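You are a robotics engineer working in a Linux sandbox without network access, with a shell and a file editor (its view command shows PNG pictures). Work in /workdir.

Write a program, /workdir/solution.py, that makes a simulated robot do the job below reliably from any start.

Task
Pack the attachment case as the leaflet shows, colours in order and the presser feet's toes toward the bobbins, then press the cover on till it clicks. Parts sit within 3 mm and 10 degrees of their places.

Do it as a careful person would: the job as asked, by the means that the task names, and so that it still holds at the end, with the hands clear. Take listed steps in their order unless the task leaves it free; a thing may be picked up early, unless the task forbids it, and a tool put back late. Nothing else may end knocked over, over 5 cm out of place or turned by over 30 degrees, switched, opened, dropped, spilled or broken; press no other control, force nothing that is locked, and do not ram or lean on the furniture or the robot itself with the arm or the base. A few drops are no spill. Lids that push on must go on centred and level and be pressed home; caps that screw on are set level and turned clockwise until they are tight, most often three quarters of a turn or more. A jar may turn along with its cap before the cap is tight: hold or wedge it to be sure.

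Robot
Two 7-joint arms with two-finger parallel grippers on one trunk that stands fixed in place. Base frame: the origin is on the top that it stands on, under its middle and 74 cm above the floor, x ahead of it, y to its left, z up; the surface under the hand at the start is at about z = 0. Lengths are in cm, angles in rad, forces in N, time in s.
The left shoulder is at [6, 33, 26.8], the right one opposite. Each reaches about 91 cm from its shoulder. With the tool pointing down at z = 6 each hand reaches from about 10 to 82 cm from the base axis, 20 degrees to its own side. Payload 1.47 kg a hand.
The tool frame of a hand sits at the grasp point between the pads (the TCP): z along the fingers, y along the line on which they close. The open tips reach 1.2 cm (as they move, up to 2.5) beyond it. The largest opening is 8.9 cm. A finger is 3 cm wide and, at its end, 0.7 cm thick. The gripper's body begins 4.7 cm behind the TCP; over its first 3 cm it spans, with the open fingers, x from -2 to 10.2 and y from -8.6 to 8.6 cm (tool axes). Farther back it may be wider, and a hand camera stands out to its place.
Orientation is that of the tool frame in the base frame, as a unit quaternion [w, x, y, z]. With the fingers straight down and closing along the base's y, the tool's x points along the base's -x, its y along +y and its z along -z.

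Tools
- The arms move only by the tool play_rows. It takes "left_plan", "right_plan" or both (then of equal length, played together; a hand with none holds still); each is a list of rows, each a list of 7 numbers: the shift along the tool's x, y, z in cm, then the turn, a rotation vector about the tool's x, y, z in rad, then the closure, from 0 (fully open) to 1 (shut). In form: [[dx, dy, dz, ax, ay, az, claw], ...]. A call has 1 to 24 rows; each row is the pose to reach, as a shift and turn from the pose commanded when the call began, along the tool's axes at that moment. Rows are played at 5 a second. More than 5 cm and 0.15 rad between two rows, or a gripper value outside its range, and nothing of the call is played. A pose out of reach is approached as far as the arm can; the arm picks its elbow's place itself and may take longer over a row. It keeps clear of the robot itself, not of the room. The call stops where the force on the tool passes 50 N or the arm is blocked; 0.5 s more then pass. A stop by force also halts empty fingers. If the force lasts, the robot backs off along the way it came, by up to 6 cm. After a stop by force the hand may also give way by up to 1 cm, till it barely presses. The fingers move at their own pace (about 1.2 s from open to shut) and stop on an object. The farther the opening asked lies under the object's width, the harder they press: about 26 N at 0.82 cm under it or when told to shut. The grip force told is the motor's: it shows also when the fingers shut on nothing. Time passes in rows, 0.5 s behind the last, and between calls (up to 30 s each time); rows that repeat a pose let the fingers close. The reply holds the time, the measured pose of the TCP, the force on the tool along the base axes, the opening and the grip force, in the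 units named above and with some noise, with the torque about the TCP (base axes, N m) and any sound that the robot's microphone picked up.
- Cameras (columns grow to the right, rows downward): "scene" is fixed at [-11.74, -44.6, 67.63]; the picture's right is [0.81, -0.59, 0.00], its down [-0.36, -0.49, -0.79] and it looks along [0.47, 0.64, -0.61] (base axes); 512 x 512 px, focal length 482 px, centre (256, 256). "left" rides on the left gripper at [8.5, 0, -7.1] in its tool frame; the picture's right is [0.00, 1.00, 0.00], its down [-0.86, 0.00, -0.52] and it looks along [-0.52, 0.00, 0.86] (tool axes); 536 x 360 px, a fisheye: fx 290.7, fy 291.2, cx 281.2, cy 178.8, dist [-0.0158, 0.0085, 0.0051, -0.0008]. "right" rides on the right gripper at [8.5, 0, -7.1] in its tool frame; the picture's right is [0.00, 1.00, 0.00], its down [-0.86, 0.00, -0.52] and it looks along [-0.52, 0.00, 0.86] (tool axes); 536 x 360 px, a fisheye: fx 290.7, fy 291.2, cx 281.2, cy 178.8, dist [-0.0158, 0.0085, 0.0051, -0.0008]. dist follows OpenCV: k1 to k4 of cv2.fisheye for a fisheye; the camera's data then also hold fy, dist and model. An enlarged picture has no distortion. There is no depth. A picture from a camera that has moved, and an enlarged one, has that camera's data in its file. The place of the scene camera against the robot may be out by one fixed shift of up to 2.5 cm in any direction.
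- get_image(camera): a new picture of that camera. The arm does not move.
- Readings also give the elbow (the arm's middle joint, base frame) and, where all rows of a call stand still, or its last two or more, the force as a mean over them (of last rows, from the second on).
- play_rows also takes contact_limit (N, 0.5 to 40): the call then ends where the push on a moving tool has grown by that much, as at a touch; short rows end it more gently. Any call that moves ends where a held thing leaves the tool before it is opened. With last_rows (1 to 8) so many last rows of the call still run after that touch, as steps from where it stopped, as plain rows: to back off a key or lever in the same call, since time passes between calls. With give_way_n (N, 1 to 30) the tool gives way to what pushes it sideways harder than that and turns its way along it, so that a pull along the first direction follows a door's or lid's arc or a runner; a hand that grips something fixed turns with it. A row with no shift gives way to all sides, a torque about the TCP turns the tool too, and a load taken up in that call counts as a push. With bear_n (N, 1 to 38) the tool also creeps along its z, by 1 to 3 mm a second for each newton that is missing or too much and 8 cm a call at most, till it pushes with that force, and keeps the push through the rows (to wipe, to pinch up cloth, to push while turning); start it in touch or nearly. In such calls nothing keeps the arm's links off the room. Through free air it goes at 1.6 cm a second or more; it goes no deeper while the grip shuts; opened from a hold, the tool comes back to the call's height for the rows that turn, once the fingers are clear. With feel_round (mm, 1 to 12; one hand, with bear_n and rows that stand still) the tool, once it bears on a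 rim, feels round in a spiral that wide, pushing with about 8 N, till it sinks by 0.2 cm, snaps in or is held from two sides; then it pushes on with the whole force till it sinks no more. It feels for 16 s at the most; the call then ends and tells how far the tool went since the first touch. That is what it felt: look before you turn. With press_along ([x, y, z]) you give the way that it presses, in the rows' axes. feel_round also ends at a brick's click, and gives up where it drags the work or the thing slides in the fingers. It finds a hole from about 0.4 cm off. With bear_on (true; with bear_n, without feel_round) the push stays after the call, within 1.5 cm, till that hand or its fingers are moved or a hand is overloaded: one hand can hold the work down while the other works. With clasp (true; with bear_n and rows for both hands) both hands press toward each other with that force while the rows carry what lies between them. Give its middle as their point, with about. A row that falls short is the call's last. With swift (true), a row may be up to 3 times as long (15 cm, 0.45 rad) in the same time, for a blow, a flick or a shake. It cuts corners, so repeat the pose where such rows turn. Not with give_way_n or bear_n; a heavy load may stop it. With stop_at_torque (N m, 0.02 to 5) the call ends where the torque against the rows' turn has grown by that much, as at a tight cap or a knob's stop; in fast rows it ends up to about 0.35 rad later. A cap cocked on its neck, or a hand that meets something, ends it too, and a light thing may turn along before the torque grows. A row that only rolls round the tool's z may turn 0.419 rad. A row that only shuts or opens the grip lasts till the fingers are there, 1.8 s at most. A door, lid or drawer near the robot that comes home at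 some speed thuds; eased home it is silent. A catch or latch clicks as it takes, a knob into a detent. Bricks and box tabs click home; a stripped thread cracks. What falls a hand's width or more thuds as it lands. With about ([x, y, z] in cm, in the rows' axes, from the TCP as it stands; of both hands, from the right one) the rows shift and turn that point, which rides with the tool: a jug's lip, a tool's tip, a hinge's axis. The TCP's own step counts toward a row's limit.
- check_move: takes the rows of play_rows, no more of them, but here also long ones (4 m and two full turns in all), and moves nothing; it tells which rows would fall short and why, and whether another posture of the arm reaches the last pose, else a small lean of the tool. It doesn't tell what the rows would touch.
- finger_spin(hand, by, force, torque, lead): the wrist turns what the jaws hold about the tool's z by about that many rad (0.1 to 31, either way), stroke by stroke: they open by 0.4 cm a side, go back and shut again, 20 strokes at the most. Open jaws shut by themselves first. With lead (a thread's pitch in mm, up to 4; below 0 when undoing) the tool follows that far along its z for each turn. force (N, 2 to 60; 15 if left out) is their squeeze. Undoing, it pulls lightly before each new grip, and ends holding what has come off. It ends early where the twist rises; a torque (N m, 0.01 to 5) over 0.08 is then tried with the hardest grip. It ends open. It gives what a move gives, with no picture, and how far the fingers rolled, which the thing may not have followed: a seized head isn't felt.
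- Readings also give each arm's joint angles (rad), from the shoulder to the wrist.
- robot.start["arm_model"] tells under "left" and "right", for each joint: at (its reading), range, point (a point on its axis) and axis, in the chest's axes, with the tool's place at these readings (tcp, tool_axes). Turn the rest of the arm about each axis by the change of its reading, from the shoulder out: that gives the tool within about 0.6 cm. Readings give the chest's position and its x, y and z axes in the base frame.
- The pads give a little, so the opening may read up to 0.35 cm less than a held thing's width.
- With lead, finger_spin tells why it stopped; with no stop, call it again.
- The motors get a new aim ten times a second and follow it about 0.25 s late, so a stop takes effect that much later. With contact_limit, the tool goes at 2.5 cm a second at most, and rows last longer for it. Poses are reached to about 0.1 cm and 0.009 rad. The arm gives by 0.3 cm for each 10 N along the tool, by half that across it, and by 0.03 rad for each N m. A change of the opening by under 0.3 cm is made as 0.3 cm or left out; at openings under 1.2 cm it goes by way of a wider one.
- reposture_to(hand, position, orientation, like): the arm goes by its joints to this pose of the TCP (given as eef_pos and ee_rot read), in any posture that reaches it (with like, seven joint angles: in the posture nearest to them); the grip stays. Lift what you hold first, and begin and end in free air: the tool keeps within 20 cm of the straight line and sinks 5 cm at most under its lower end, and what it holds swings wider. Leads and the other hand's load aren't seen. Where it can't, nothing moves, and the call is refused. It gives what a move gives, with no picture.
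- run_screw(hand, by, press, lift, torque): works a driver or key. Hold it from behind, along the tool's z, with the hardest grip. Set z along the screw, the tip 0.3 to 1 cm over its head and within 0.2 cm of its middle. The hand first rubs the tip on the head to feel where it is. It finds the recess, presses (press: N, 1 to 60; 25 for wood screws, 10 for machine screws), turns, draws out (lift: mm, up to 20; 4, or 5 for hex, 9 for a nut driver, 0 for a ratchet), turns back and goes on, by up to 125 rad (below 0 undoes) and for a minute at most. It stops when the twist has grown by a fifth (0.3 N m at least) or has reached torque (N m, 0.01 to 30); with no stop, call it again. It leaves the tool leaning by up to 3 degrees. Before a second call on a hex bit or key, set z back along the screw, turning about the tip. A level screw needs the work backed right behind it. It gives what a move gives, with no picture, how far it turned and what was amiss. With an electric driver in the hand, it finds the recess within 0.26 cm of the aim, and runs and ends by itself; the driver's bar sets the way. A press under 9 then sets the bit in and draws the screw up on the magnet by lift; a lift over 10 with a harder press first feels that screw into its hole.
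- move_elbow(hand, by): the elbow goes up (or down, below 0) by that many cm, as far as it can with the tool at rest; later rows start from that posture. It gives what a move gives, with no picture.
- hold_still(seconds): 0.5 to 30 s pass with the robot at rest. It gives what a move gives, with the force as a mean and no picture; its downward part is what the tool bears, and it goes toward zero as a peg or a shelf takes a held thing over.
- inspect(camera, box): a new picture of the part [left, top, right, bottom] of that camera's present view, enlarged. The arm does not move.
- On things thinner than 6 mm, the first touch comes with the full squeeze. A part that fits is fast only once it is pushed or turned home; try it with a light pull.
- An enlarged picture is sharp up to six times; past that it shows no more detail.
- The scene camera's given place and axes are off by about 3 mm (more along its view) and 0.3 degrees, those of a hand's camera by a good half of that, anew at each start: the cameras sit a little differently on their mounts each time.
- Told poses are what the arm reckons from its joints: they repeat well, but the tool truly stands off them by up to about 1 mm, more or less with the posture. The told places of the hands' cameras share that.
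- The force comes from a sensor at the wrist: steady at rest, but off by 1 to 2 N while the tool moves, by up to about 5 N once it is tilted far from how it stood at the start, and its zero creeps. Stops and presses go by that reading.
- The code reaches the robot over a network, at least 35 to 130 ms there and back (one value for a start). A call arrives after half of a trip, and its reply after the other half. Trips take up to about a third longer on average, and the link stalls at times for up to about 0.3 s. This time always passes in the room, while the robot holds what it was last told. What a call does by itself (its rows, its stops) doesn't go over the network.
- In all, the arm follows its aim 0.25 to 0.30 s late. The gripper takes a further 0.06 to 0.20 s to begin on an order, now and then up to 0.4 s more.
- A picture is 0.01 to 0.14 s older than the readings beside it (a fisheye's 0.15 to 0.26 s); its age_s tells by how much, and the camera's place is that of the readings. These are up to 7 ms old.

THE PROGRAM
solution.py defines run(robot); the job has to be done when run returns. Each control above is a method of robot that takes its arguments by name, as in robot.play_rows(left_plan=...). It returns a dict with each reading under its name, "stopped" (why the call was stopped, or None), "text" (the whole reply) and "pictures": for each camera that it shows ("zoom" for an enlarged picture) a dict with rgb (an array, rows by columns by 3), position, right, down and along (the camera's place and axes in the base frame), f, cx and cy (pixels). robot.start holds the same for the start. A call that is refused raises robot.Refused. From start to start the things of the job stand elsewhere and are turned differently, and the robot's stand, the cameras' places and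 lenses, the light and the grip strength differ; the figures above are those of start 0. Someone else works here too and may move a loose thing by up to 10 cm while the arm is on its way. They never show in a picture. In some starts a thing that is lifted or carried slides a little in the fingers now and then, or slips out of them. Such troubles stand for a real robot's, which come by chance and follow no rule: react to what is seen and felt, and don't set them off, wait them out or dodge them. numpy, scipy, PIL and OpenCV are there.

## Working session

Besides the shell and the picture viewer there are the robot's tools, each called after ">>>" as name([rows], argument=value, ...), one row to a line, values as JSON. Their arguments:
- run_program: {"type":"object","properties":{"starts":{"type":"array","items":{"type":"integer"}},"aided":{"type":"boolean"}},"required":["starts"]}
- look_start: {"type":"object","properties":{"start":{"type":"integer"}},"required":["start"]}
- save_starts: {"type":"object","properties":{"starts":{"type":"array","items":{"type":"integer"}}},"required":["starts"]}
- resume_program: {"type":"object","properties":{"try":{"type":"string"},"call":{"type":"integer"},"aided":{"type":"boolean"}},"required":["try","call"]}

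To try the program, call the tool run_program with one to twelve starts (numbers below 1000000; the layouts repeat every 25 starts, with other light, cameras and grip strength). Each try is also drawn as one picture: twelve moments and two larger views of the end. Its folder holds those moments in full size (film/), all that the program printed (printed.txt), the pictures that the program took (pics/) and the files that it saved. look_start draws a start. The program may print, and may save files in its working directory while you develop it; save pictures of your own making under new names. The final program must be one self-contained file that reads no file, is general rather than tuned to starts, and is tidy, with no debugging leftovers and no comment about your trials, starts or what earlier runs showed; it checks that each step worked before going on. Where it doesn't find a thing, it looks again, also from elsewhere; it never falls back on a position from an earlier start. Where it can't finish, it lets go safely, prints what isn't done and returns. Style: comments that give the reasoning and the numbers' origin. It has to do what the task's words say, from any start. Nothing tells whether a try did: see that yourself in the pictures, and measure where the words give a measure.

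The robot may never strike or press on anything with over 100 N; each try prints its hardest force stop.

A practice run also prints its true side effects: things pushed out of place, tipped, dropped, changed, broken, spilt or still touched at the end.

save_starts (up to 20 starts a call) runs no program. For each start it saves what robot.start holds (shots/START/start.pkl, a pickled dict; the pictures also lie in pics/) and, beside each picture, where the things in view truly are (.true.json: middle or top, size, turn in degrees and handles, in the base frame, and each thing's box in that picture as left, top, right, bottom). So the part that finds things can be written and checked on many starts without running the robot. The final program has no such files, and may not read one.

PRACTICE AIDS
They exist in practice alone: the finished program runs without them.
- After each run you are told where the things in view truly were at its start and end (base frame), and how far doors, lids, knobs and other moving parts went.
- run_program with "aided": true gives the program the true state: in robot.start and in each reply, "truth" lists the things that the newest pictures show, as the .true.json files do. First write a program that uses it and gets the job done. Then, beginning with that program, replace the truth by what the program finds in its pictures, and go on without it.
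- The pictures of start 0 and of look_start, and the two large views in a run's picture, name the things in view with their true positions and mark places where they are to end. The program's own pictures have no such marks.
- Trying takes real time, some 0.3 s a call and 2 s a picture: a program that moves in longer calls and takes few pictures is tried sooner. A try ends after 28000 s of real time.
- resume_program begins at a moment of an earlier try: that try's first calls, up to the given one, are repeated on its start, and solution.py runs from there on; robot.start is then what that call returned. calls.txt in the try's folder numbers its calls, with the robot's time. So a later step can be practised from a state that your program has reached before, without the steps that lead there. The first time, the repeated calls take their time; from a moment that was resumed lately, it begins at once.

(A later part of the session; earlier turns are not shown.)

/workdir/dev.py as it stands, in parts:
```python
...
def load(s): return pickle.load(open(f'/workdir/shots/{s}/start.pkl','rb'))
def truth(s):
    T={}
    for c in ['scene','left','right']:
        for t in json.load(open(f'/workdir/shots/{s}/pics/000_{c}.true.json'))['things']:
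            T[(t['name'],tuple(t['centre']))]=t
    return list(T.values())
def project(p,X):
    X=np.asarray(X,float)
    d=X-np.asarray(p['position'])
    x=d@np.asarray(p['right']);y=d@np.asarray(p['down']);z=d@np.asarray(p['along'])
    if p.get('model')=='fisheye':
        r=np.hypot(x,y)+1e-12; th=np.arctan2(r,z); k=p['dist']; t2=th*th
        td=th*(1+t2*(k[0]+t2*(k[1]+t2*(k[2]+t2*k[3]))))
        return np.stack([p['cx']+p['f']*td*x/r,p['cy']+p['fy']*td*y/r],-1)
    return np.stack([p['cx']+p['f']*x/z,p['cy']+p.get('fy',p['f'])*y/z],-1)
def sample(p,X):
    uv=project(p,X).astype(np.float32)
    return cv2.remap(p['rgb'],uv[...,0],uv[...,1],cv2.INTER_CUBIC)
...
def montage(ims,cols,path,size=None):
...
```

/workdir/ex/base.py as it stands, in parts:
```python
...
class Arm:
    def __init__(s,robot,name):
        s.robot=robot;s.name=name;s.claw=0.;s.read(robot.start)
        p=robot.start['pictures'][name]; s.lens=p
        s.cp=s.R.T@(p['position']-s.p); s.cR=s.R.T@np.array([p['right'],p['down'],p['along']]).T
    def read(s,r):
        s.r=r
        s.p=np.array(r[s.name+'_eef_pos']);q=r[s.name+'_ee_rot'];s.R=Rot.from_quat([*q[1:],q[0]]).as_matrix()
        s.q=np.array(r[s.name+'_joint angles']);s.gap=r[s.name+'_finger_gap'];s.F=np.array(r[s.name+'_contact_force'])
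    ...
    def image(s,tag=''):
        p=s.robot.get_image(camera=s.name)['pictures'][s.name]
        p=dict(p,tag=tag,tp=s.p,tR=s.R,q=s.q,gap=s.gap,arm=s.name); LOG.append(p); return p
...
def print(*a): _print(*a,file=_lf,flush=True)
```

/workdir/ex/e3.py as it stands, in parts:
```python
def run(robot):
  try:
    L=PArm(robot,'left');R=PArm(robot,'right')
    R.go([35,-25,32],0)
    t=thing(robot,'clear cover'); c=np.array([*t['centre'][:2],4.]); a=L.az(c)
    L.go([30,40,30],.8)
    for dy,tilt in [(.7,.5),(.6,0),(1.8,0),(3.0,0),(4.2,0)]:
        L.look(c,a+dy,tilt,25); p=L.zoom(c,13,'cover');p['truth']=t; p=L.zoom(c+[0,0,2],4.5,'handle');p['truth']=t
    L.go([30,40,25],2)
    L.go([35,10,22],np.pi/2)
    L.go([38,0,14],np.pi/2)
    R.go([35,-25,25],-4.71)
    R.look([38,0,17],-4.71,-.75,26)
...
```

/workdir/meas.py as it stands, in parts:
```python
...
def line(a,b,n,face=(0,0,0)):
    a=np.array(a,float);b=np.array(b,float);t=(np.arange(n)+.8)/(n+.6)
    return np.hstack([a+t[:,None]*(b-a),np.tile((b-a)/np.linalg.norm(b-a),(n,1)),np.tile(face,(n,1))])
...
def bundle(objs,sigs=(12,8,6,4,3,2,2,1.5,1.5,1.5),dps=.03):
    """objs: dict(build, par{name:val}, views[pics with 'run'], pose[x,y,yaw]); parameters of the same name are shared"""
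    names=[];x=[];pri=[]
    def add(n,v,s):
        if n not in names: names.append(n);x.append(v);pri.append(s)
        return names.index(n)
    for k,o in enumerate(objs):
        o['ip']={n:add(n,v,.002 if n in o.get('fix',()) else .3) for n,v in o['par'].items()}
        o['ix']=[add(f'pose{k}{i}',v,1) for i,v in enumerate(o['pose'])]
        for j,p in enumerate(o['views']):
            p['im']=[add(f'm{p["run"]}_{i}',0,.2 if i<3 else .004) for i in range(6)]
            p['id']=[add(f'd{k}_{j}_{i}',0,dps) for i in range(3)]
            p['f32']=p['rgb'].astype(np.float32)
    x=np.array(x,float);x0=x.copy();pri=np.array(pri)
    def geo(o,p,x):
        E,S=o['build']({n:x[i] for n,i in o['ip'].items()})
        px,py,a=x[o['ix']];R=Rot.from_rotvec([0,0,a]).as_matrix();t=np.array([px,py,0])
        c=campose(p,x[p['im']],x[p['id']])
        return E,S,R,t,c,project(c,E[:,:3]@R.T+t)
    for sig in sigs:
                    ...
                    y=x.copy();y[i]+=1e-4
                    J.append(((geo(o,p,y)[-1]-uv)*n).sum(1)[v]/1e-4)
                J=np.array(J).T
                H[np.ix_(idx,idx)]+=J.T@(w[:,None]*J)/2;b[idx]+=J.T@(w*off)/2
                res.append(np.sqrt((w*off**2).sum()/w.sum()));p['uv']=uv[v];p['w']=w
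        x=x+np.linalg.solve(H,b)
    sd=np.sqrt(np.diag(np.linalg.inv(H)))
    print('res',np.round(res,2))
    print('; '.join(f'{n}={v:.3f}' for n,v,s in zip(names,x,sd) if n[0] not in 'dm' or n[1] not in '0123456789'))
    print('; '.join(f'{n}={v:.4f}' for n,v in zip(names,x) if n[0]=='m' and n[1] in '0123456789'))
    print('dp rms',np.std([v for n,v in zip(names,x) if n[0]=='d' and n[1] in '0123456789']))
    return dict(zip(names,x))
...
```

```bash
cd /workdir; python3 - <<'E'
import pickle,numpy as np,cv2
from scipy.spatial.transform import Rotation as Rot
o=pickle.load(open('runs/009_start0/z.pkl','rb'))
im=np.full((500,1000,3),255,np.uint8)
for j,(ip,iR) in enumerate(((2,3),(5,6))):
    A=[x for x in o if x[0]=='xy']
    P=np.array([x[ip] for x in A]);T=np.array([x[iR]@x[1][:3] for x in A]);c=(P-T).mean(0)
    print(c,(P-T).std(0))
    for p,t in zip(P,T):
        a=((p-c)[:2]*1000+[250+500*j,250]).astype(int);b=(t[:2]*1000+[250+500*j,250]).astype(int)
        cv2.line(im,tuple(a),tuple(b),(180,180,180));cv2.circle(im,tuple(a),4,(0,0,255),-1);cv2.circle(im,tuple(b),2,(255,0,0),-1)
    print(' '.join(str(np.round(x[ip]-c,2)) for x in o if x[0]=='z').replace('  ',' '))
    A=[x for x in o if x[0]=='rot'];R0=o[0][iR]
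    print(' '.join(str(np.round(1000*Rot.from_matrix(R0.T@x[iR]).as_rotvec()).astype(int)) for x in A))
    print(np.std([x[ip] for x in A],0))
cv2.imwrite('v/a.png',im)
E
```

```text
[33.07332465 23.96750006  8.99781476] [0.02807892 0.03491554 0.02867205]
[-0.01 -0.01 0.01] [-0.01 -0.01 0.01] [-0.02 0.  -0.1 ] [-0.01 -0.01 -0.09] [-0.04 0.01 -0.22] [-0.03 0.  -0.21] [-0.04 -0.03 -0.31] [-0.03 -0.03 -0.3 ] [-0.04 -0.01 -0.42] [-0.03 -0.01 -0.41] [-0.03 0.  -0.54] [-0.02 0.  -0.53] [-0.02 -0.02 -0.61] [-0.01 -0.02 -0.6 ] [-0.03 -0.01 -0.74] [-0.02 -0.01 -0.72] [-0.03 0.01 -0.84] [-0.02 0.01 -0.83] [-0.03 -0.01 -0.95] [-0.02 -0.02 -0.93] [-0.01 0.  -1.04] [-0.  -0.01 -1.03] [-0.  -0.01 -1.03] [-0.04 0.02 -1.15] [-0.03 0.02 -1.14] [-0.03 0.  -1.24] [-0.02 0.  -1.24] [-0.02 -0.01 -1.35] [-0.01 -0.01 -1.34] [-0.02 0.01 -1.45] [-0.01 0.01 -1.44] [-0.04 -0.02 -1.55] [-0.04 -0.02 -1.55] [-0.01 0.01 -1.66] [-0.  0.01 -1.65]
[ 0  0 10] [-8 -4 18] [-18  10   0] [ 12 -16   0] [-14   4  -8] [  6  10 -10] [ 10 -14  -4] [ 2  0 14] [ 8 -8 -4] [ 8 12 -4] [-4 14 -4] [-10   8   6] [ 2 16 10] [ 6 10 -6] [-14   6   2] [-8  0 10] [-2  4 -6] [-2  4 -6] [ 10   2 -16] [ 4 10  2] [ -4 -10   2] [-8  0  2] [  8 -12   2] [  8 -10   2] [-12   2 -12] [-4  8 -4] [ 6  6 14] [ -8 -16 -12] [12 -2 -4] [-8  2 -4] [ 8  0 -4] [  6 -12   6] [-10   6   0] [ 14 -10  18] [ 8 -2  8]
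[0.02284643 0.02074923 0.01502107]
[ 32.99265688 -13.98790294   9.00353553] [0.02942945 0.03389557 0.03019363]
[-0.04 0.02 -0. ] [-0.04 0.02 -0. ] [-0.04 0.03 -0.1 ] [-0.04 0.04 -0.09] [-0.04 0.01 -0.2 ] [-0.04 0.02 -0.19] [-0.05 0.01 -0.3 ] [-0.05 0.01 -0.3 ] [-0.03 -0.  -0.43] [-0.03 -0.  -0.42] [-0.06 0.01 -0.53] [-0.06 0.01 -0.52] [-0.06 -0.  -0.63] [-0.06 -0.  -0.63] [-0.03 0.01 -0.72] [-0.03 0.02 -0.71] [-0.03 -0.  -0.82] [-0.02 0.01 -0.8 ] [-0.04 0.02 -0.93] [-0.03 0.03 -0.92] [-0.05 -0.  -1.03] [-0.04 0.01 -1.02] [-0.05 0.02 -1.13] [-0.05 0.03 -1.13] [-0.05 0.02 -1.13] [-0.05 0.01 -1.25] [-0.04 0.01 -1.24] [-0.06 0.01 -1.35] [-0.06 0.01 -1.35] [-0.06 -0.01 -1.43] [-0.05 -0.  -1.43] [-0.05 0.02 -1.55] [-0.04 0.03 -1.54] [-0.06 -0.  -1.65] [-0.05 0.01 -1.64]
[-1 -1 10] [-8 -6 18] [-18  10   0] [  9 -20   0] [-7  1 -8] [ 7 13 -8] [ 16 -13   0] [-1 -4 20] [ 6 -8 -6] [ 8 11  3] [-4 13 -6] [-10   7   6] [ 8 11 17] [ 8 11 -3] [-10   7   6] [-13  -4  17] [-1  4 -7] [-1  4 -7] [ 10   1 -17] [14 14  0] [ -7 -13   6] [-6  0  6] [ 17 -14   6] [11 -8 -4] [-13   1 -13] [-1 10  0] [10  7 10] [ -8 -11 -11] [10  1 -3] [-10   4  -3] [ 8 -6 -3] [ 14 -11   6] [-8  6 -3] [ 14 -11  14] [ 8 -6  6]
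[0.02089038 0.01441088 0.03016147]
```

View /workdir/v/a.png

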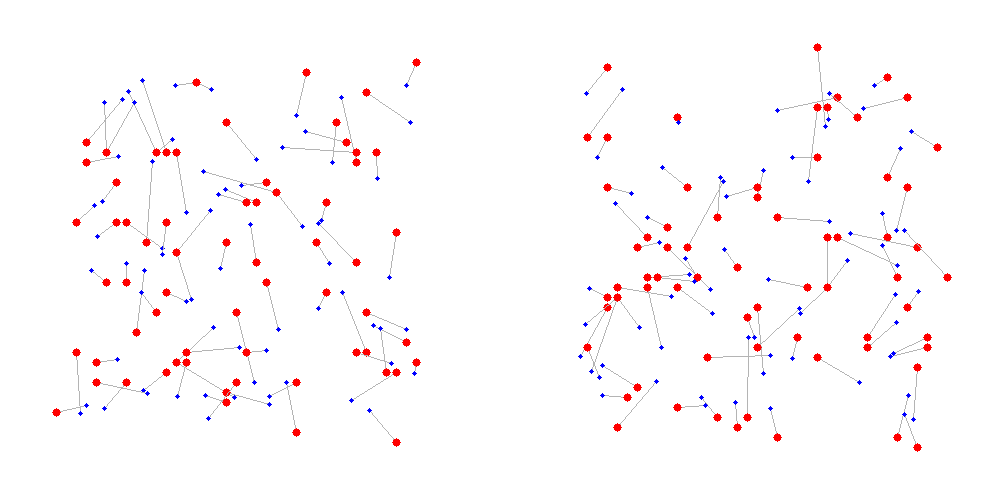

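```bash
cd /workdir; python3 - <<'E'
from dev import *
ims=[]
k=2.6
for s,c in ((11,'scene'),(17,'scene'),(24,'scene'),(3,'scene'),(9,'left'),(21,'right')):
    p=load(s)['pictures'][c];cs=[t for t in json.load(open(f'shots/{s}/pics/000_left.true.json'))['things']+truth(s) if t['name']=='attachment case'][0]['centre']
    u,v=np.meshgrid(np.arange(90,-130,-1/k),np.arange(60,-70,-1/k))
    X=np.stack([cs[0]+v,cs[1]+u,u*0],-1)
    im=np.clip(sample(p,X)*1.3,0,255).astype(np.uint8)
    for a in range(-120,90,20): cv2.line(im,(int((90-a)*k),0),(int((90-a)*k),999),(255,255,0),1);cv2.putText(im,str(a),(int((90-a)*k),12),0,.4,(255,0,0))
    for a in range(-60,60,20): cv2.line(im,(0,int((60-a)*k)),(999,int((60-a)*k)),(255,255,0),1);cv2.putText(im,str(a),(0,int((60-a)*k)),0,.4,(255,0,0))
    ims.append(im)
montage(ims,3,'v/a.png')
rel=[];lf=[];cv_=[]
for s in range(25):
    T=truth(s);cs=[t for t in json.load(open(f'shots/{s}/pics/000_left.true.json'))['things']+T if t['name']=='attachment case']
    if not cs: print(s,'no case');continue
    cs=np.array(cs[0]['centre'][:2])
    for t in T:
        d=np.array(t['centre'][:2])-cs
        if t['size'][0]<5: rel.append(d)
        if t['name']=='case leaflet': lf.append([*d,t['yaw']])
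        if t['name']=='clear cover': cv_.append(d)
        if t['name']=='winder leaflet': print(s,d)
for a in(rel,lf,cv_): print(np.min(a,0),np.max(a,0))
E
```

```text
6 no case
12 no case
[-25.1 -48. ] [32.1 17.4]
[ 21.3  -0.1 -93. ] [ 27.2  16.2 -83. ]
[-17.9  23.7] [ 3.1 38. ]
```

View /workdir/v/a.png

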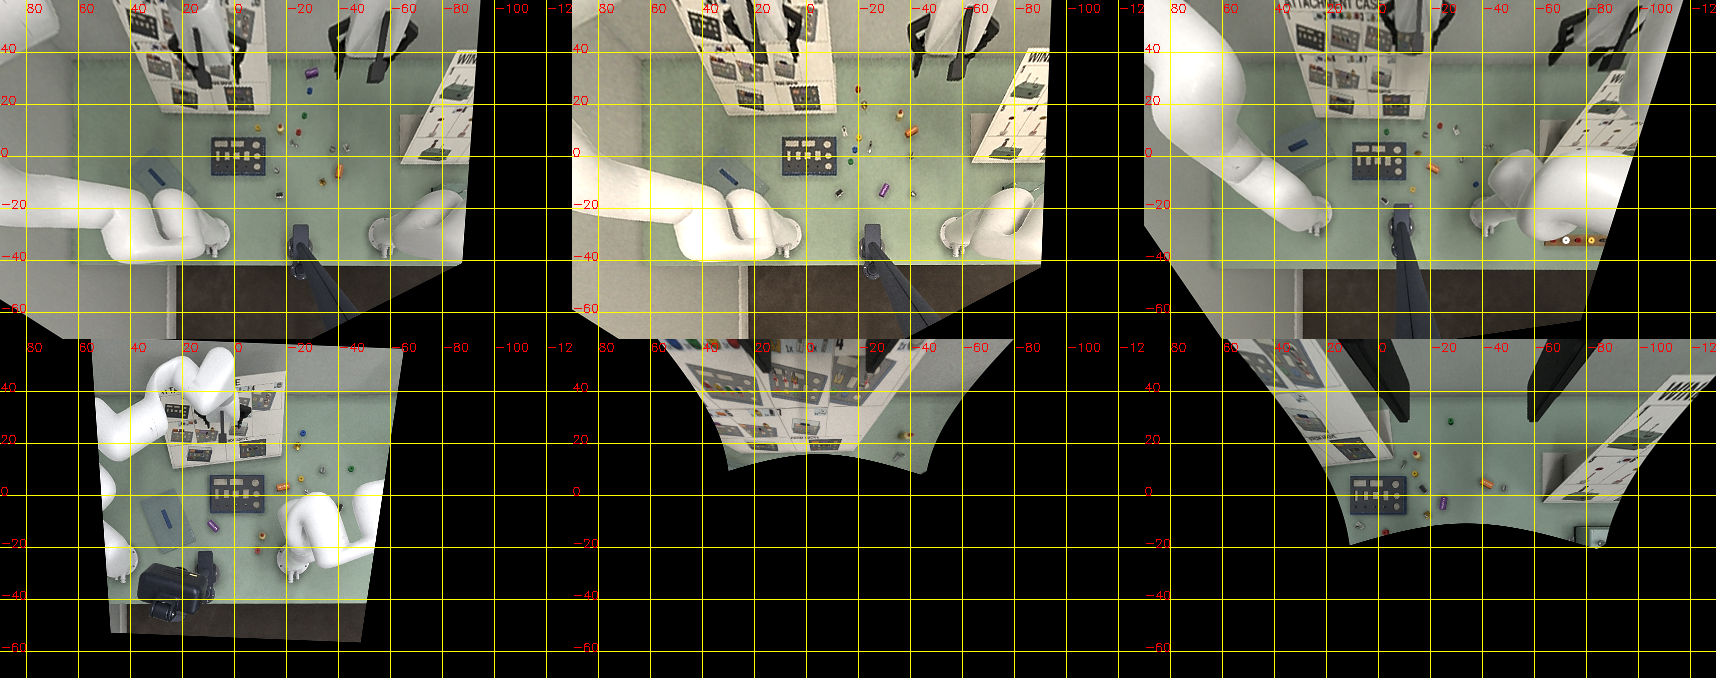

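```bash
cd /workdir; cat > kin_test.py <<'E'
from dev import *
from scipy.spatial.transform import Rotation as Rot
def Rz(a): return Rot.from_rotvec([0,0,a]).as_matrix()
def Ry(a): return Rot.from_rotvec([0,a,0]).as_matrix()
def down(yaw,tilt=0): return Rz(yaw)@np.diag([-1.,1,-1])@Ry(tilt)
def fk(m,q):
    R=np.eye(3);t=np.array([0,0,26.8]);P=[];A=[]
    for p,a,d in zip(np.array(m['point']),np.array(m['axis']),q-np.array(m['at'])):
        P.append(R@p+t);A.append(R@a)
        S=Rot.from_rotvec(a*d).as_matrix(); t=t+R@(p-S@p);R=R@S
    return R@m['tcp']+t,R@np.array(m['tool_axes']).T,np.array(P),np.array(A)
def ik(m,q,p,R):
    for it in range(4):
        x,Q,P,A=fk(m,q);J=np.vstack([np.cross(A,x-P).T/30,A.T])
        e=np.r_[(p-x)/30,Rot.from_matrix(R@Q.T).as_rotvec()]
        q=q+J.T@np.linalg.solve(J@J.T+1e-5*np.eye(6),e)
    return q
for s in (20,8,11):
    m=load(s)['arm_model']['right'];o=pickle.load(open(f'runs/006_start{s}/z.pkl','rb'))
    for a,b in zip(o,o[1:]):
        q=a['q'];w=Rot.from_matrix(a['tR'].T@b['tR']).as_rotvec()
        for k in np.linspace(0,1,15)[1:]: q=ik(m,q,a['tp']+(b['tp']-a['tp'])*k,a['tR']@Rot.from_rotvec(w*k).as_matrix())
        if s!=11: print(np.round(q-b['q'],2),np.round(fk(m,q)[2][3]-fk(m,b['q'])[2][3],1),np.round(fk(m,b['q'])[0]-b['tp'],2))
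print([ (s,load(s)['left_elbow']) for s in (3,21,23,9,6,24,12)])
E
python3 kin_test.py | sed 's/  */ /g'
```

```text
[ 0.02 -0. -0.02 -0. -0.01 0. 0.01] [ 0.1 -0.1 -0. ] [ 0.01 -0.02 0.01]
[ 0.07 0. -0.07 0. 0. -0. -0. ] [-0.1 0.1 -0. ] [-0.01 0.01 0.01]
[ 0.04 -0. -0.04 0. -0.01 0. 0. ] [ 0. -0.1 -0. ] [ 0.04 -0.01 0.02]
[ 0.04 0. -0.04 -0. 0. 0. -0. ] [ 0. 0.1 -0. ] [-0.01 0.04 0.02]
[ 0.06 -0. -0.06 0. -0.02 -0. 0.01] [ 0.1 -0.3 -0. ] [-0.03 0.03 -0.02]
[ 0.01 -0. -0.01 0. -0. -0. 0. ] [ 0. -0. -0.] [-0.01 0.06 0.04]
[ 0.01 0. -0.01 -0. 0. -0. 0. ] [ 0. 0. -0.] [-0.02 -0. 0.01]
[ 0.02 -0. -0.02 0. -0. -0. 0. ] [ 0. -0. 0.] [-0.01 0. -0.01]
[ 0.02 -0. -0.02 0. 0. -0. -0. ] [-0. 0. 0.] [-0.01 0.03 -0.01]
[-0.01 -0. 0.01 -0. 0. -0. -0. ] [-0. 0. 0.] [-0.04 -0.04 -0.05]
[-0.03 -0. 0.04 0. -0.01 -0. 0.01] [ 0.1 -0.3 0. ] [-0.02 -0. 0.01]
[ 0.03 -0. -0.03 0. 0. -0. -0. ] [-0.1 0. 0. ] [-0.03 0.03 -0.01]
[-0.03 -0. 0.03 0. 0.02 -0. -0.02] [-0.3 0.3 -0. ] [-0.03 -0. -0.03]
[ 0.02 0. -0.02 -0. -0.01 0. 0.01] [ 0.1 -0.1 0. ] [-0.05 -0.04 -0.05]
[-0.01 -0. 0. -0. 0. 0. -0. ] [-0. 0.1 -0. ] [-0.09 0.01 -0.05]
[ 0. 0. -0. 0. -0. 0. -0.] [ 0. -0. 0.] [-0. 0.05 0.02]
[ 0.03 0.02 -0.03 0. -0.03 -0.02 0.03] [ 0.5 -0.6 0.4] [-0.03 -0. -0.04]
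[-0. -0. 0.01 0. 0. 0. -0. ] [-0.1 0.1 -0. ] [ 0.05 -0.03 0.03]
[-0.05 -0. 0.04 -0. 0. 0. -0. ] [ 0. 0. -0.] [0.01 0.03 0. ]
[-0.03 -0. 0.03 -0. 0.01 0. -0.01] [-0.1 0.2 -0. ] [-0. -0.07 -0.04]
[-0.03 0. 0.03 -0. -0. 0. -0. ] [ 0. 0. -0.] [-0.03 -0.01 -0.01]
[-0.01 -0. 0.01 -0. 0. 0. -0. ] [-0. 0.1 -0. ] [-0. 0.03 0.01]
[ 0. 0. -0. -0. 0. 0. 0.] [ 0.1 0. -0. ] [-0.01 -0.08 0.03]
[ 0.12 0.07 -0.13 -0.01 0.11 0.03 -0.08] [-1.2 1.8 -0.7] [-0.03 -0. -0.03]
[-0. -0. 0. 0. -0.01 -0. 0. ] [ 0. -0.1 0.1] [ 0.01 -0.05 -0. ]
[-0. 0. 0. -0. -0. 0. 0.] [ 0. 0. -0.] [-0.02 -0.02 -0.02]
[-0. -0.01 0.01 0. -0.01 -0.01 0.01] [ 0. -0.2 0.3] [ 0.01 -0.04 0.01]
[ 0. 0. -0. -0. 0. 0. -0.] [-0. 0. -0.1] [ 0. -0.06 0.02]
[-0. 0. -0. 0. 0. 0. -0.] [ 0. 0. -0.] [0.02 0.03 0.02]
[-0. -0.01 0. 0. -0.01 -0.01 0. ] [ 0. -0.2 0.2] [0.03 0.01 0.03]
[ 0. 0.02 -0.01 -0. 0.01 0.01 -0.01] [-0.1 0.4 -0.3] [ 0.02 0.01 -0.03]
[ 0. -0. 0. 0. -0. -0. 0.] [ 0. -0. 0.] [0.02 0.04 0.01]
[-0.01 0. 0.01 0. 0. 0. -0. ] [-0. 0.1 -0. ] [0.05 0.06 0.04]
[ 0.01 0.01 -0.01 0. 0.01 -0. -0.01] [-0.1 0.3 0.2] [ 0.04 -0.07 -0. ]
[(3, [16.3, 23.51, 53.1]), (21, [11.99, 26.09, 55.1]), (23, [16.38, 23.41, 52.99]), (9, [20.01, 26.09, 52.1]), (6, [14.39, 26.8, 54.71]), (24, [14.89, 25.79, 54.31]), (12, [14.1, 27.41, 54.92])]
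```

```bash
mkdir -p /workdir/src; cd /workdir; cat > src/a_geom.py <<'E'
import cv2
import numpy as np
from scipy.ndimage import gaussian_filter1d
from scipy.spatial.transform import Rotation

PI = np.pi
EX, EY, EZ = np.eye(3)


# ----------------------------------------------------------------------------
# Poses: 4 x 4 matrices, lengths in cm
# ----------------------------------------------------------------------------

def pose(position=(0, 0, 0), turn=(0, 0, 0)):
    """A pose from a position and a rotation vector."""
    T = np.eye(4)
    T[:3, :3] = cv2.Rodrigues(np.asarray(turn, float))[0]
    T[:3, 3] = position
    return T


def upright(x, y, z, yaw=0.0):
    return pose((x, y, z), (0, 0, yaw))


def inverse(T):
    inv = np.eye(4)
    inv[:3, :3] = T[:3, :3].T
    inv[:3, 3] = -T[:3, :3].T @ T[:3, 3]
    return inv


def apply(T, points):
    return np.asarray(points, float) @ T[:3, :3].T + T[:3, 3]


def turn_of(T):
    return Rotation.from_matrix(T[:3, :3]).as_rotvec()


def yaw_of(T):
    return np.arctan2(T[1, 0] - T[0, 1], T[0, 0] + T[1, 1])


def lean_of(T):
    return np.arccos(np.clip(T[2, 2], -1, 1))


def shifted(T, by):
    """The same pose moved along the base axes."""
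    return pose(by) @ T


def wrap(angle):
    return (angle + PI) % (2 * PI) - PI


def norm(v):
    return np.linalg.norm(v, axis=-1)


def unit(v):
    return v / (norm(v)[..., None] + 1e-12)


# ----------------------------------------------------------------------------
# Shapes: sampled edges for the camera, simple solids for hiding and clearance
# ----------------------------------------------------------------------------

class Shape:
    """A thing's edges and solids in its own frame (origin under its middle).

    Each edge sample holds its point, its direction, the normals of the two
    faces that meet there, the radius it is rounded with, and whether it is
    an inner corner.
    """

    def __init__(self, step):
        self.step = step
        self.edges = np.zeros((0, 14))
        self.solids = []

    def _add(self, point, along, face_a, face_b, radius, inner):
        n = len(point)
        columns = [np.broadcast_to(v, (n, 3)) for v in (point, along, face_a, face_b)]
        self.edges = np.vstack([self.edges, np.hstack(columns + [np.tile([radius, inner], (n, 1))])])

    def line(self, a, b, face_a, face_b, radius=0.0, inner=False):
        a, b = np.array(a, float), np.array(b, float)
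        length = norm(b - a)
        # The ends are left out: corners are blunt and confuse the edge search.
        trim = min(radius + 0.4 * self.step, length / 2) / length
        t = np.linspace(trim, 1 - trim, max(2, round(length / self.step)))
        axis = a + t[:, None] * (b - a) - radius * (np.array(face_a) + face_b)
        self._add(axis, (b - a) / length, face_a, face_b, radius, inner)

    def rim(self, x, y, w, l, z, face, radius=0.0, hole=False, inner=False):
        """The four level edges of a rectangle whose level face looks along face."""
        for out, side, a, b in ((EX, EY, w, l), (EY, EX, l, w)):
            for sign in (-1, 1):
                middle = np.array([x, y, z]) + sign * out * a / 2
                wall = -sign * out if hole else sign * out
                self.line(middle - side * b / 2, middle + side * b / 2, wall, face, radius, inner)

    def posts(self, x, y, w, l, z0, z1, radius=0.0):
        for i in (-1, 1):
            for j in (-1, 1):
                corner = (x + i * w / 2, y + j * l / 2)
                self.line((*corner, z0), (*corner, z1), i * EX, j * EY, radius)

    def block(self, x, y, w, l, z0, z1, radius=0.0):
        """A box; one that starts above z = 0 stands on another and has no lower rim."""
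        self.rim(x, y, w, l, z1, EZ, radius)
        if z0 == 0:
            self.rim(x, y, w, l, z0, -EZ, radius)
        self.posts(x, y, w, l, z0, z1, radius)
        self.solids.append(("box", x, y, w / 2, l / 2, z0, z1))

    def ring(self, x, y, r, z, face_a, face_b, inner=False):
        """A level circle; its faces are given as (outward, upward)."""
        n = max(10, round(2 * PI * r / self.step))
        angle = np.arange(n) * 2 * PI / n
        out = np.stack([np.cos(angle), np.sin(angle), 0 * angle], 1)
        faces = [unit(out * f[0] + EZ * f[1]) for f in (face_a, face_b)]
        self._add(out * r + (x, y, z), np.cross(EZ, out), *faces, 0.0, inner)

    def cone(self, x, y, r0, r1, z0, z1):
        self.solids.append(("cone", x, y, r0, r1, z0, z1))

    def distance(self, points):
        """Distance of points from the solids, below 0 inside."""
        best = np.full(points.shape[:-1], np.inf)
        for kind, x, y, a, b, z0, z1 in self.solids:
            dx, dy, z = points[..., 0] - x, points[..., 1] - y, points[..., 2]
            gaps = [abs(z - (z0 + z1) / 2) - (z1 - z0) / 2]
            if kind == "box":
                gaps += [abs(dx) - a, abs(dy) - b]
            else:
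                gaps.append(np.hypot(dx, dy) - a - (b - a) * np.clip((z - z0) / (z1 - z0), 0, 1))
            outside = np.sqrt(sum(np.maximum(g, 0) ** 2 for g in gaps))
            best = np.minimum(best, outside + np.minimum(np.maximum.reduce(gaps), 0))
        return best

    def outline(self, eye):
        """Points, directions and weights of all edges as seen from eye; hidden ones weigh 0."""
        point, along, face_a, face_b = (self.edges[:, i:i + 3] for i in (0, 3, 6, 9))
        radius, inner = self.edges[:, 12], self.edges[:, 13] > 0
        sight = unit(eye - point)
        front_a, front_b = (face_a * sight).sum(1) > 0, (face_b * sight).sum(1) > 0
        crease = front_a & front_b
        # A rounded edge shows where the sight grazes it. With both faces in view it
        # is only a soft band with a wandering highlight, and so it counts little.
        graze = unit(np.cross(along, sight))
        graze *= np.sign((graze * (face_a + face_b)).sum(1))[:, None]
        point = point + radius[:, None] * np.where(crease[:, None], unit(face_a + face_b), graze)
        weight = np.where(inner, crease, front_a | front_b) * np.where(crease & (radius > 0), 0.15, 1.0)
        if self.solids:
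            seen = np.flatnonzero(weight)
            start = point[seen] + 0.6 * (radius[seen, None]) * (face_a + face_b)[seen]
            rays = start[:, None] + sight[seen, None] * np.geomspace(0.06, 4.5, 16)[:, None]
            weight[seen] *= self.distance(rays).min(1) > -0.012
        return point, along, weight
E
cat > src/b_view.py <<'E'


# ----------------------------------------------------------------------------
# Pictures, and fitting a shape's edges to them
# ----------------------------------------------------------------------------

class View:
    """A picture and its camera; offset corrects the camera's told place (camera axes)."""

    def __init__(self, picture, offset=(0, 0, 0)):
        self.data = picture
        self.image = picture["rgb"].astype(np.float32) if "rgb" in picture else None
        self.axes = np.array([picture["right"], picture["down"], picture["along"]], float).T
        self.eye = np.array(picture["position"], float) + self.axes @ offset
        self.f = picture["f"]

    def pixels(self, points):
        """Array coordinates (column, row) of points; the told centre counts from a pixel's corner."""
        c = (np.asarray(points, float) - self.eye) @ self.axes
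        if self.data.get("model") == "fisheye":
            r = np.hypot(c[..., 0], c[..., 1]) + 1e-9
            angle = np.minimum(np.arctan2(r, c[..., 2]), 1.5)
            scale = angle * np.polyval([*self.data["dist"][::-1], 1], angle ** 2) / r
        else:
            scale = 1 / np.maximum(c[..., 2], 1e-3)
        focal = (self.f, self.data.get("fy", self.f))
        return c[..., :2] * scale[..., None] * focal + (self.data["cx"] - 0.5, self.data["cy"] - 0.5)

    def inside(self, uv, border=0):
        rows, columns = self.image.shape[:2]
        return ((uv >= border) & (uv <= (columns - 1 - border, rows - 1 - border))).all(-1)

    def sample(self, uv):
        uv = uv.astype(np.float32)
        return cv2.remap(self.image, uv[..., 0], uv[..., 1], cv2.INTER_LINEAR,
                         borderMode=cv2.BORDER_REPLICATE)

    def scale_at(self, point):
        """Pixels per cm at a point."""
        return self.f / norm(point - self.eye)

    def nearest_edges(self, uv, normal, reach):
        """Offset (px) along each normal to the likeliest edge, and its strength from 0 to 1."""
        t = np.arange(-int(2.5 * reach + 4), int(2.5 * reach + 4) + 1)
        lines = uv[:, None] + normal[:, None] * t[:, None]
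        along = (normal[:, ::-1] * (-1, 1))[:, None]
        # Three parallel lines, 2 px apart, average the grain out.
        profile = sum(self.sample(lines + k * along) for k in (-2, 0, 2)) / 3
        slope = norm(gaussian_filter1d(profile, 1.0, axis=1, order=1))
        # Grain makes slopes of about 1 grey level a pixel, true edges 4 and more.
        strength = slope ** 2 / (slope ** 2 + 3.0 ** 2)
        peak = (slope[:, 1:-1] >= slope[:, :-2]) & (slope[:, 1:-1] > slope[:, 2:])
        merit = peak * (strength * slope ** 0.3)[:, 1:-1] * np.exp(-t[1:-1] ** 2 / (2 * reach ** 2))
        row, i = np.arange(len(uv)), merit.argmax(1) + 1
        left, top, right = slope[row, i - 1], slope[row, i], slope[row, i + 1]
        offset = t[i] + np.clip(0.5 * (left - right) / np.minimum(left - 2 * top + right, -1e-6), -1, 1)
        return offset, strength[row, i] * (merit.max(1) > 0)

    def edges_of(self, shape, T, hides=None):
        """A posed shape's visible edges: own points, pixels, normals in the picture, weights."""
        point, along, weight = shape.outline(apply(inverse(T), self.eye))
        world = apply(T, point)
        uv = self.pixels(world)
        direction = self.pixels(world + 0.01 * along @ T[:3, :3].T) - uv
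        keep = (weight > 0) & self.inside(uv, 4)
        if hides is not None:
            keep[keep] = ~hides(world[keep], self.eye)
        return point[keep], uv[keep], unit(direction[keep])[:, ::-1] * (1, -1), weight[keep]
E
cat > meas2.py <<'E'
exec(open('/workdir/src/a_geom.py').read()); exec(open('/workdir/src/b_view.py').read())
from dev import *
def bundle(objs,sigs,dps=.03,pix=False,foc=False):
    names=[];x=[];pri=[]
    def add(n,v,s):
        if n not in names: names.append(n);x.append(v);pri.append(s)
        return names.index(n)
    ipx=[add('pix',0,1 if pix else 1e-4)]
    for k,o in enumerate(objs):
        o['ip']={n:add(n,v,.2) for n,v in o['par'].items() if n not in o.get('fix',())}
        o['ix']=[add(f'pose{k}{i}',v,1 if i!=2 else o.get('zs',.04)) for i,v in enumerate(o['pose'])] if 'pose' in o else []
        o['V']=[]
        for j,p in enumerate(o['views']):
            V=View(p);V.p=p
            V.im=[add(f'm{p["run"]}_{i}',0,.3 if i<3 else .004) for i in range(6)]+[add(f'm{p["run"]}_f',0,.01 if foc else 1e-6)]
            V.id=[add(f'd{k}_{j}_{i}',0,dps if 'pose' in o else 1e-4) for i in range(3)]
            V.a0=V.axes.copy();V.e0=V.eye.copy();V.f0=V.f;o['V'].append(V)
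    x=np.array(x,float);x0=x.copy();pri=np.array(pri)
    def shape(o,x): return o['build'](dict(o['par'],**{n:x[i] for n,i in o['ip'].items()}))
    def geo(o,V,x,S,vis=False):
        m=x[V.im];V.axes=V.a0@pose(turn=m[3:6])[:3,:3];V.eye=V.e0+V.a0@m[:3]+x[V.id];V.f=V.f0*(1+m[6])
        if o['ix']: T=upright(*x[o['ix']])
        else: T=pose(V.p['tp']);T[:3,:3]=V.a0@o['cR'].T
        sol=S.solids
        if not vis: S.solids=[]
        P,A,W=S.outline(apply(inverse(T),V.eye));S.solids=sol
        return V.pixels(apply(T,P))+x[ipx[0]],V.pixels(apply(T,P+.01*A))+x[ipx[0]],W
    for sig in sigs:
        H=np.diag(1/pri**2);b=(x0-x)/pri**2;res=[]
        for o in objs:
            S=shape(o,x);Sd={}
            for i in o['ip'].values():
                y=x.copy();y[i]+=1e-6;Sd[i]=shape(o,y)
                if len(Sd[i].edges)!=len(S.edges): Sd[i]=S
            for V in o['V']:
                uv,uv2,W=geo(o,V,x,S,True);v=(W>0)&V.inside(uv,5);n=unit(uv2-uv)[:,::-1]*(1,-1)
                off,w=V.nearest_edges(uv[v],n[v],sig)
                w=W[v]*w/(1+(off/(.6*sig))**2)
                idx=list(o['ip'].values())+o['ix']+V.im+V.id+ipx;J=[]
                for i in idx:
                    y=x.copy();y[i]+=1e-6
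                    J.append(((geo(o,V,y,Sd.get(i,S))[0]-uv)*n).sum(1)[v]/1e-6)
                J=np.clip(np.array(J).T,-5e3,5e3)
                H[np.ix_(idx,idx)]+=J.T@(w[:,None]*J)/2;b[idx]+=J.T@(w*off)/2
                res.append(np.sqrt((w*off**2).sum()/w.sum()));V.uv=uv[v];V.w=w/W[v]
        x=x+np.linalg.solve(H,b)
    print('res',np.round(res,2))
    print('; '.join(f'{n}={v:.3f}' for n,v in zip(names,x) if n[0] not in 'dm' or n[1] not in '0123456789'))
    print('; '.join(f'{n}={v:.4f}' for n,v in zip(names,x) if n[0]=='m' and n[1] in '0123456789'))
    print('dp rms',np.std([v for n,v in zip(names,x) if n[0]=='d' and n[1] in '0123456789']))
def draw(V):
    im=np.clip(V.image*1.4,0,255).astype(np.uint8).copy()
    for (u,v),w in zip(V.uv,V.w): cv2.circle(im,(int(u*16+.5),int(v*16+.5)),18,(255,0,0) if w<.2 else (0,255,255),-1,cv2.LINE_AA,4)
    return im
E
cat > m_case2.py <<'E'
from meas2 import *
o=pickle.load(open('runs/005_start0/z.pkl','rb'))[1:]
o2=pickle.load(open('runs/007_start0/z.pkl','rb'))
for p in o+o2: p['run']=0
par=dict(zb=1.0,zf=1.58,zp=1.23,bw=21,bl=14.6,br=.1,fw=19.6,fl=13.2,fr=.01,pegz=2.5,pegr=.16,pegv=-4.5,cl=.12)
P=dict(zip=(-7.7,-.2,1.1,3.6),gl=(-4.1,-.2,1.6,3.0),hem=(-.5,-.2,2.2,2.5),seam=(3.4,-.2,1.9,3.4),n1=(-6.4,4.4,4.8,2.2),n2=(-.2,4.4,4.8,2.2))
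C=dict(oil=(7.0,4.0,1.3),c1=(7.4,-.3,1.15),c2=(7.4,-4.3,1.15))
for k,v in {**P,**C}.items(): par.update({k+s:a for s,a in zip('uv',v)})
for i in range(4): par[f'peg{i}']=-7.5+3.6*i
def build(q):
    S=Shape(.35);S.block(0,0,q['bw'],q['bl'],0,q['zb'],q['br']);S.rim(0,0,q['fw'],q['fl'],q['zf'],EZ,0)
    for k in P:
        a=[q[k+'u'],q[k+'v'],P[k][2]+q['cl'],P[k][3]+q['cl']]; S.rim(*a,q['zf'],EZ,hole=True);S.rim(*a,q['zp'],EZ,hole=True,inner=True)
    for k in C:
        a=[q[k+'u'],q[k+'v'],C[k][2]+q['cl']/2]; S.ring(*a,q['zf'],(-1,0),(0,1));S.ring(*a,q['zp'],(-1,0),(0,1),True)
    for i in range(4): S.ring(q[f'peg{i}'],q['pegv'],q['pegr'],q['pegz'],(1,1),(0,1))
    return S
def fing(q):
    S=Shape(.15);g=q['g']
    for s in(-1,1):
        S.line((-1.2,s*g,q['tip']),(1.2,s*g,q['tip']),-s*EY,EZ)
        S.line((-q['x0'],s*g,q['tip']-.4),(-q['x0'],s*g,-1.5),-s*EY,-EX)
        S.line((q['x1'],s*(g+q['th']),q['tip']-.3),(q['x1'],s*(g+q['th']),q['tip']-1.1),s*EY,EX)
        S.line((q['x2'],s*(g+.1),q['tip']-.1),(q['x2'],s*(g+.55),q['tip']-.1),EZ,EX)
    return S
def cover(q):
    S=Shape(.4);S.rim(0,0,q['cw'],q['cl_'],q['cz'],EZ,0);S.rim(0,0,q['cw'],q['cl_'],0,-EZ,0);S.posts(0,0,q['cw'],q['cl_'],0,q['cz'])
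    S.step=.15;S.block(0,0,q['hw'],q['hl'],q['cz'],q['hz'],q['hr']);S.rim(0,0,q['hw'],q['hl'],q['hz0'],-EZ,q['hr'])
    return S
st=load(0);p=st['pictures']['left'];cR=np.diag([-1.,1,-1])@np.array([p['right'],p['down'],p['along']]).T
objs=[dict(build=build,par=par,views=o,pose=[35.95,23.41,0,-np.pi/2],fix=['bw','bl','fr']),
 dict(build=fing,par=dict(g=4.44,tip=1.2,x0=1.5,x1=1.5,x2=1.45,th=.65),views=[o[0],o[1],o[6],o[7]],cR=cR,fix=['g']),
 dict(build=cover,par=dict(cw=20.4,cl_=14,cz=5.4,hw=6,hl=1.2,hz=6.9,hr=.2,hz0=5.4),views=o2[:10],pose=[37.6,55.6,0,np.radians(-94)])]
bundle(objs,sigs=(10,8,8,6,6,4,4,3,2,2,1.5,1.5,1,1),pix=True,foc=True)
montage([draw(objs[1]['V'][0])[250:],draw(objs[2]['V'][2])[:286],draw(objs[2]['V'][5])[100:386]],3,'v/a.png')
E
time python3 m_case2.py
```

```text
res [0.48 0.26 0.46 0.47 0.48 0.47 0.45 0.38 0.36 0.46 0.42 0.38 0.7  0.94
 0.98 0.25 0.15 0.34 0.28 0.37 0.26 0.33 0.38 0.39 0.34]
pix=0.339; zb=1.050; zf=1.358; zp=1.309; br=0.305; fw=19.727; fl=13.242; pegz=2.528; pegr=0.156; pegv=-4.472; cl=0.028; zipu=-7.681; zipv=-0.188; glu=-4.105; glv=-0.189; hemu=-0.528; hemv=-0.182; seamu=3.349; seamv=-0.188; n1u=-6.385; n1v=4.375; n2u=-0.235; n2v=4.377; oilu=6.925; oilv=3.996; c1u=7.326; c1v=-0.276; c2u=7.326; c2v=-4.270; peg0=-7.463; peg1=-3.891; peg2=-0.318; peg3=3.257; pose00=35.950; pose01=23.425; pose02=-0.022; pose03=-1.571; tip=1.179; x0=1.449; x1=1.542; x2=1.543; th=0.735; cw=20.080; cl_=13.774; cz=5.174; hw=6.860; hl=1.569; hz=6.970; hr=0.280; hz0=5.218; pose20=37.538; pose21=55.513; pose22=-0.036; pose23=-1.639
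m0_0=0.0346; m0_1=0.0468; m0_2=0.4243; m0_3=0.0002; m0_4=-0.0048; m0_5=-0.0012; m0_f=0.0027
dp rms 0.021270165326791518
real	0m7.116s
user	0m11.527s
sys	0m0.212s
```

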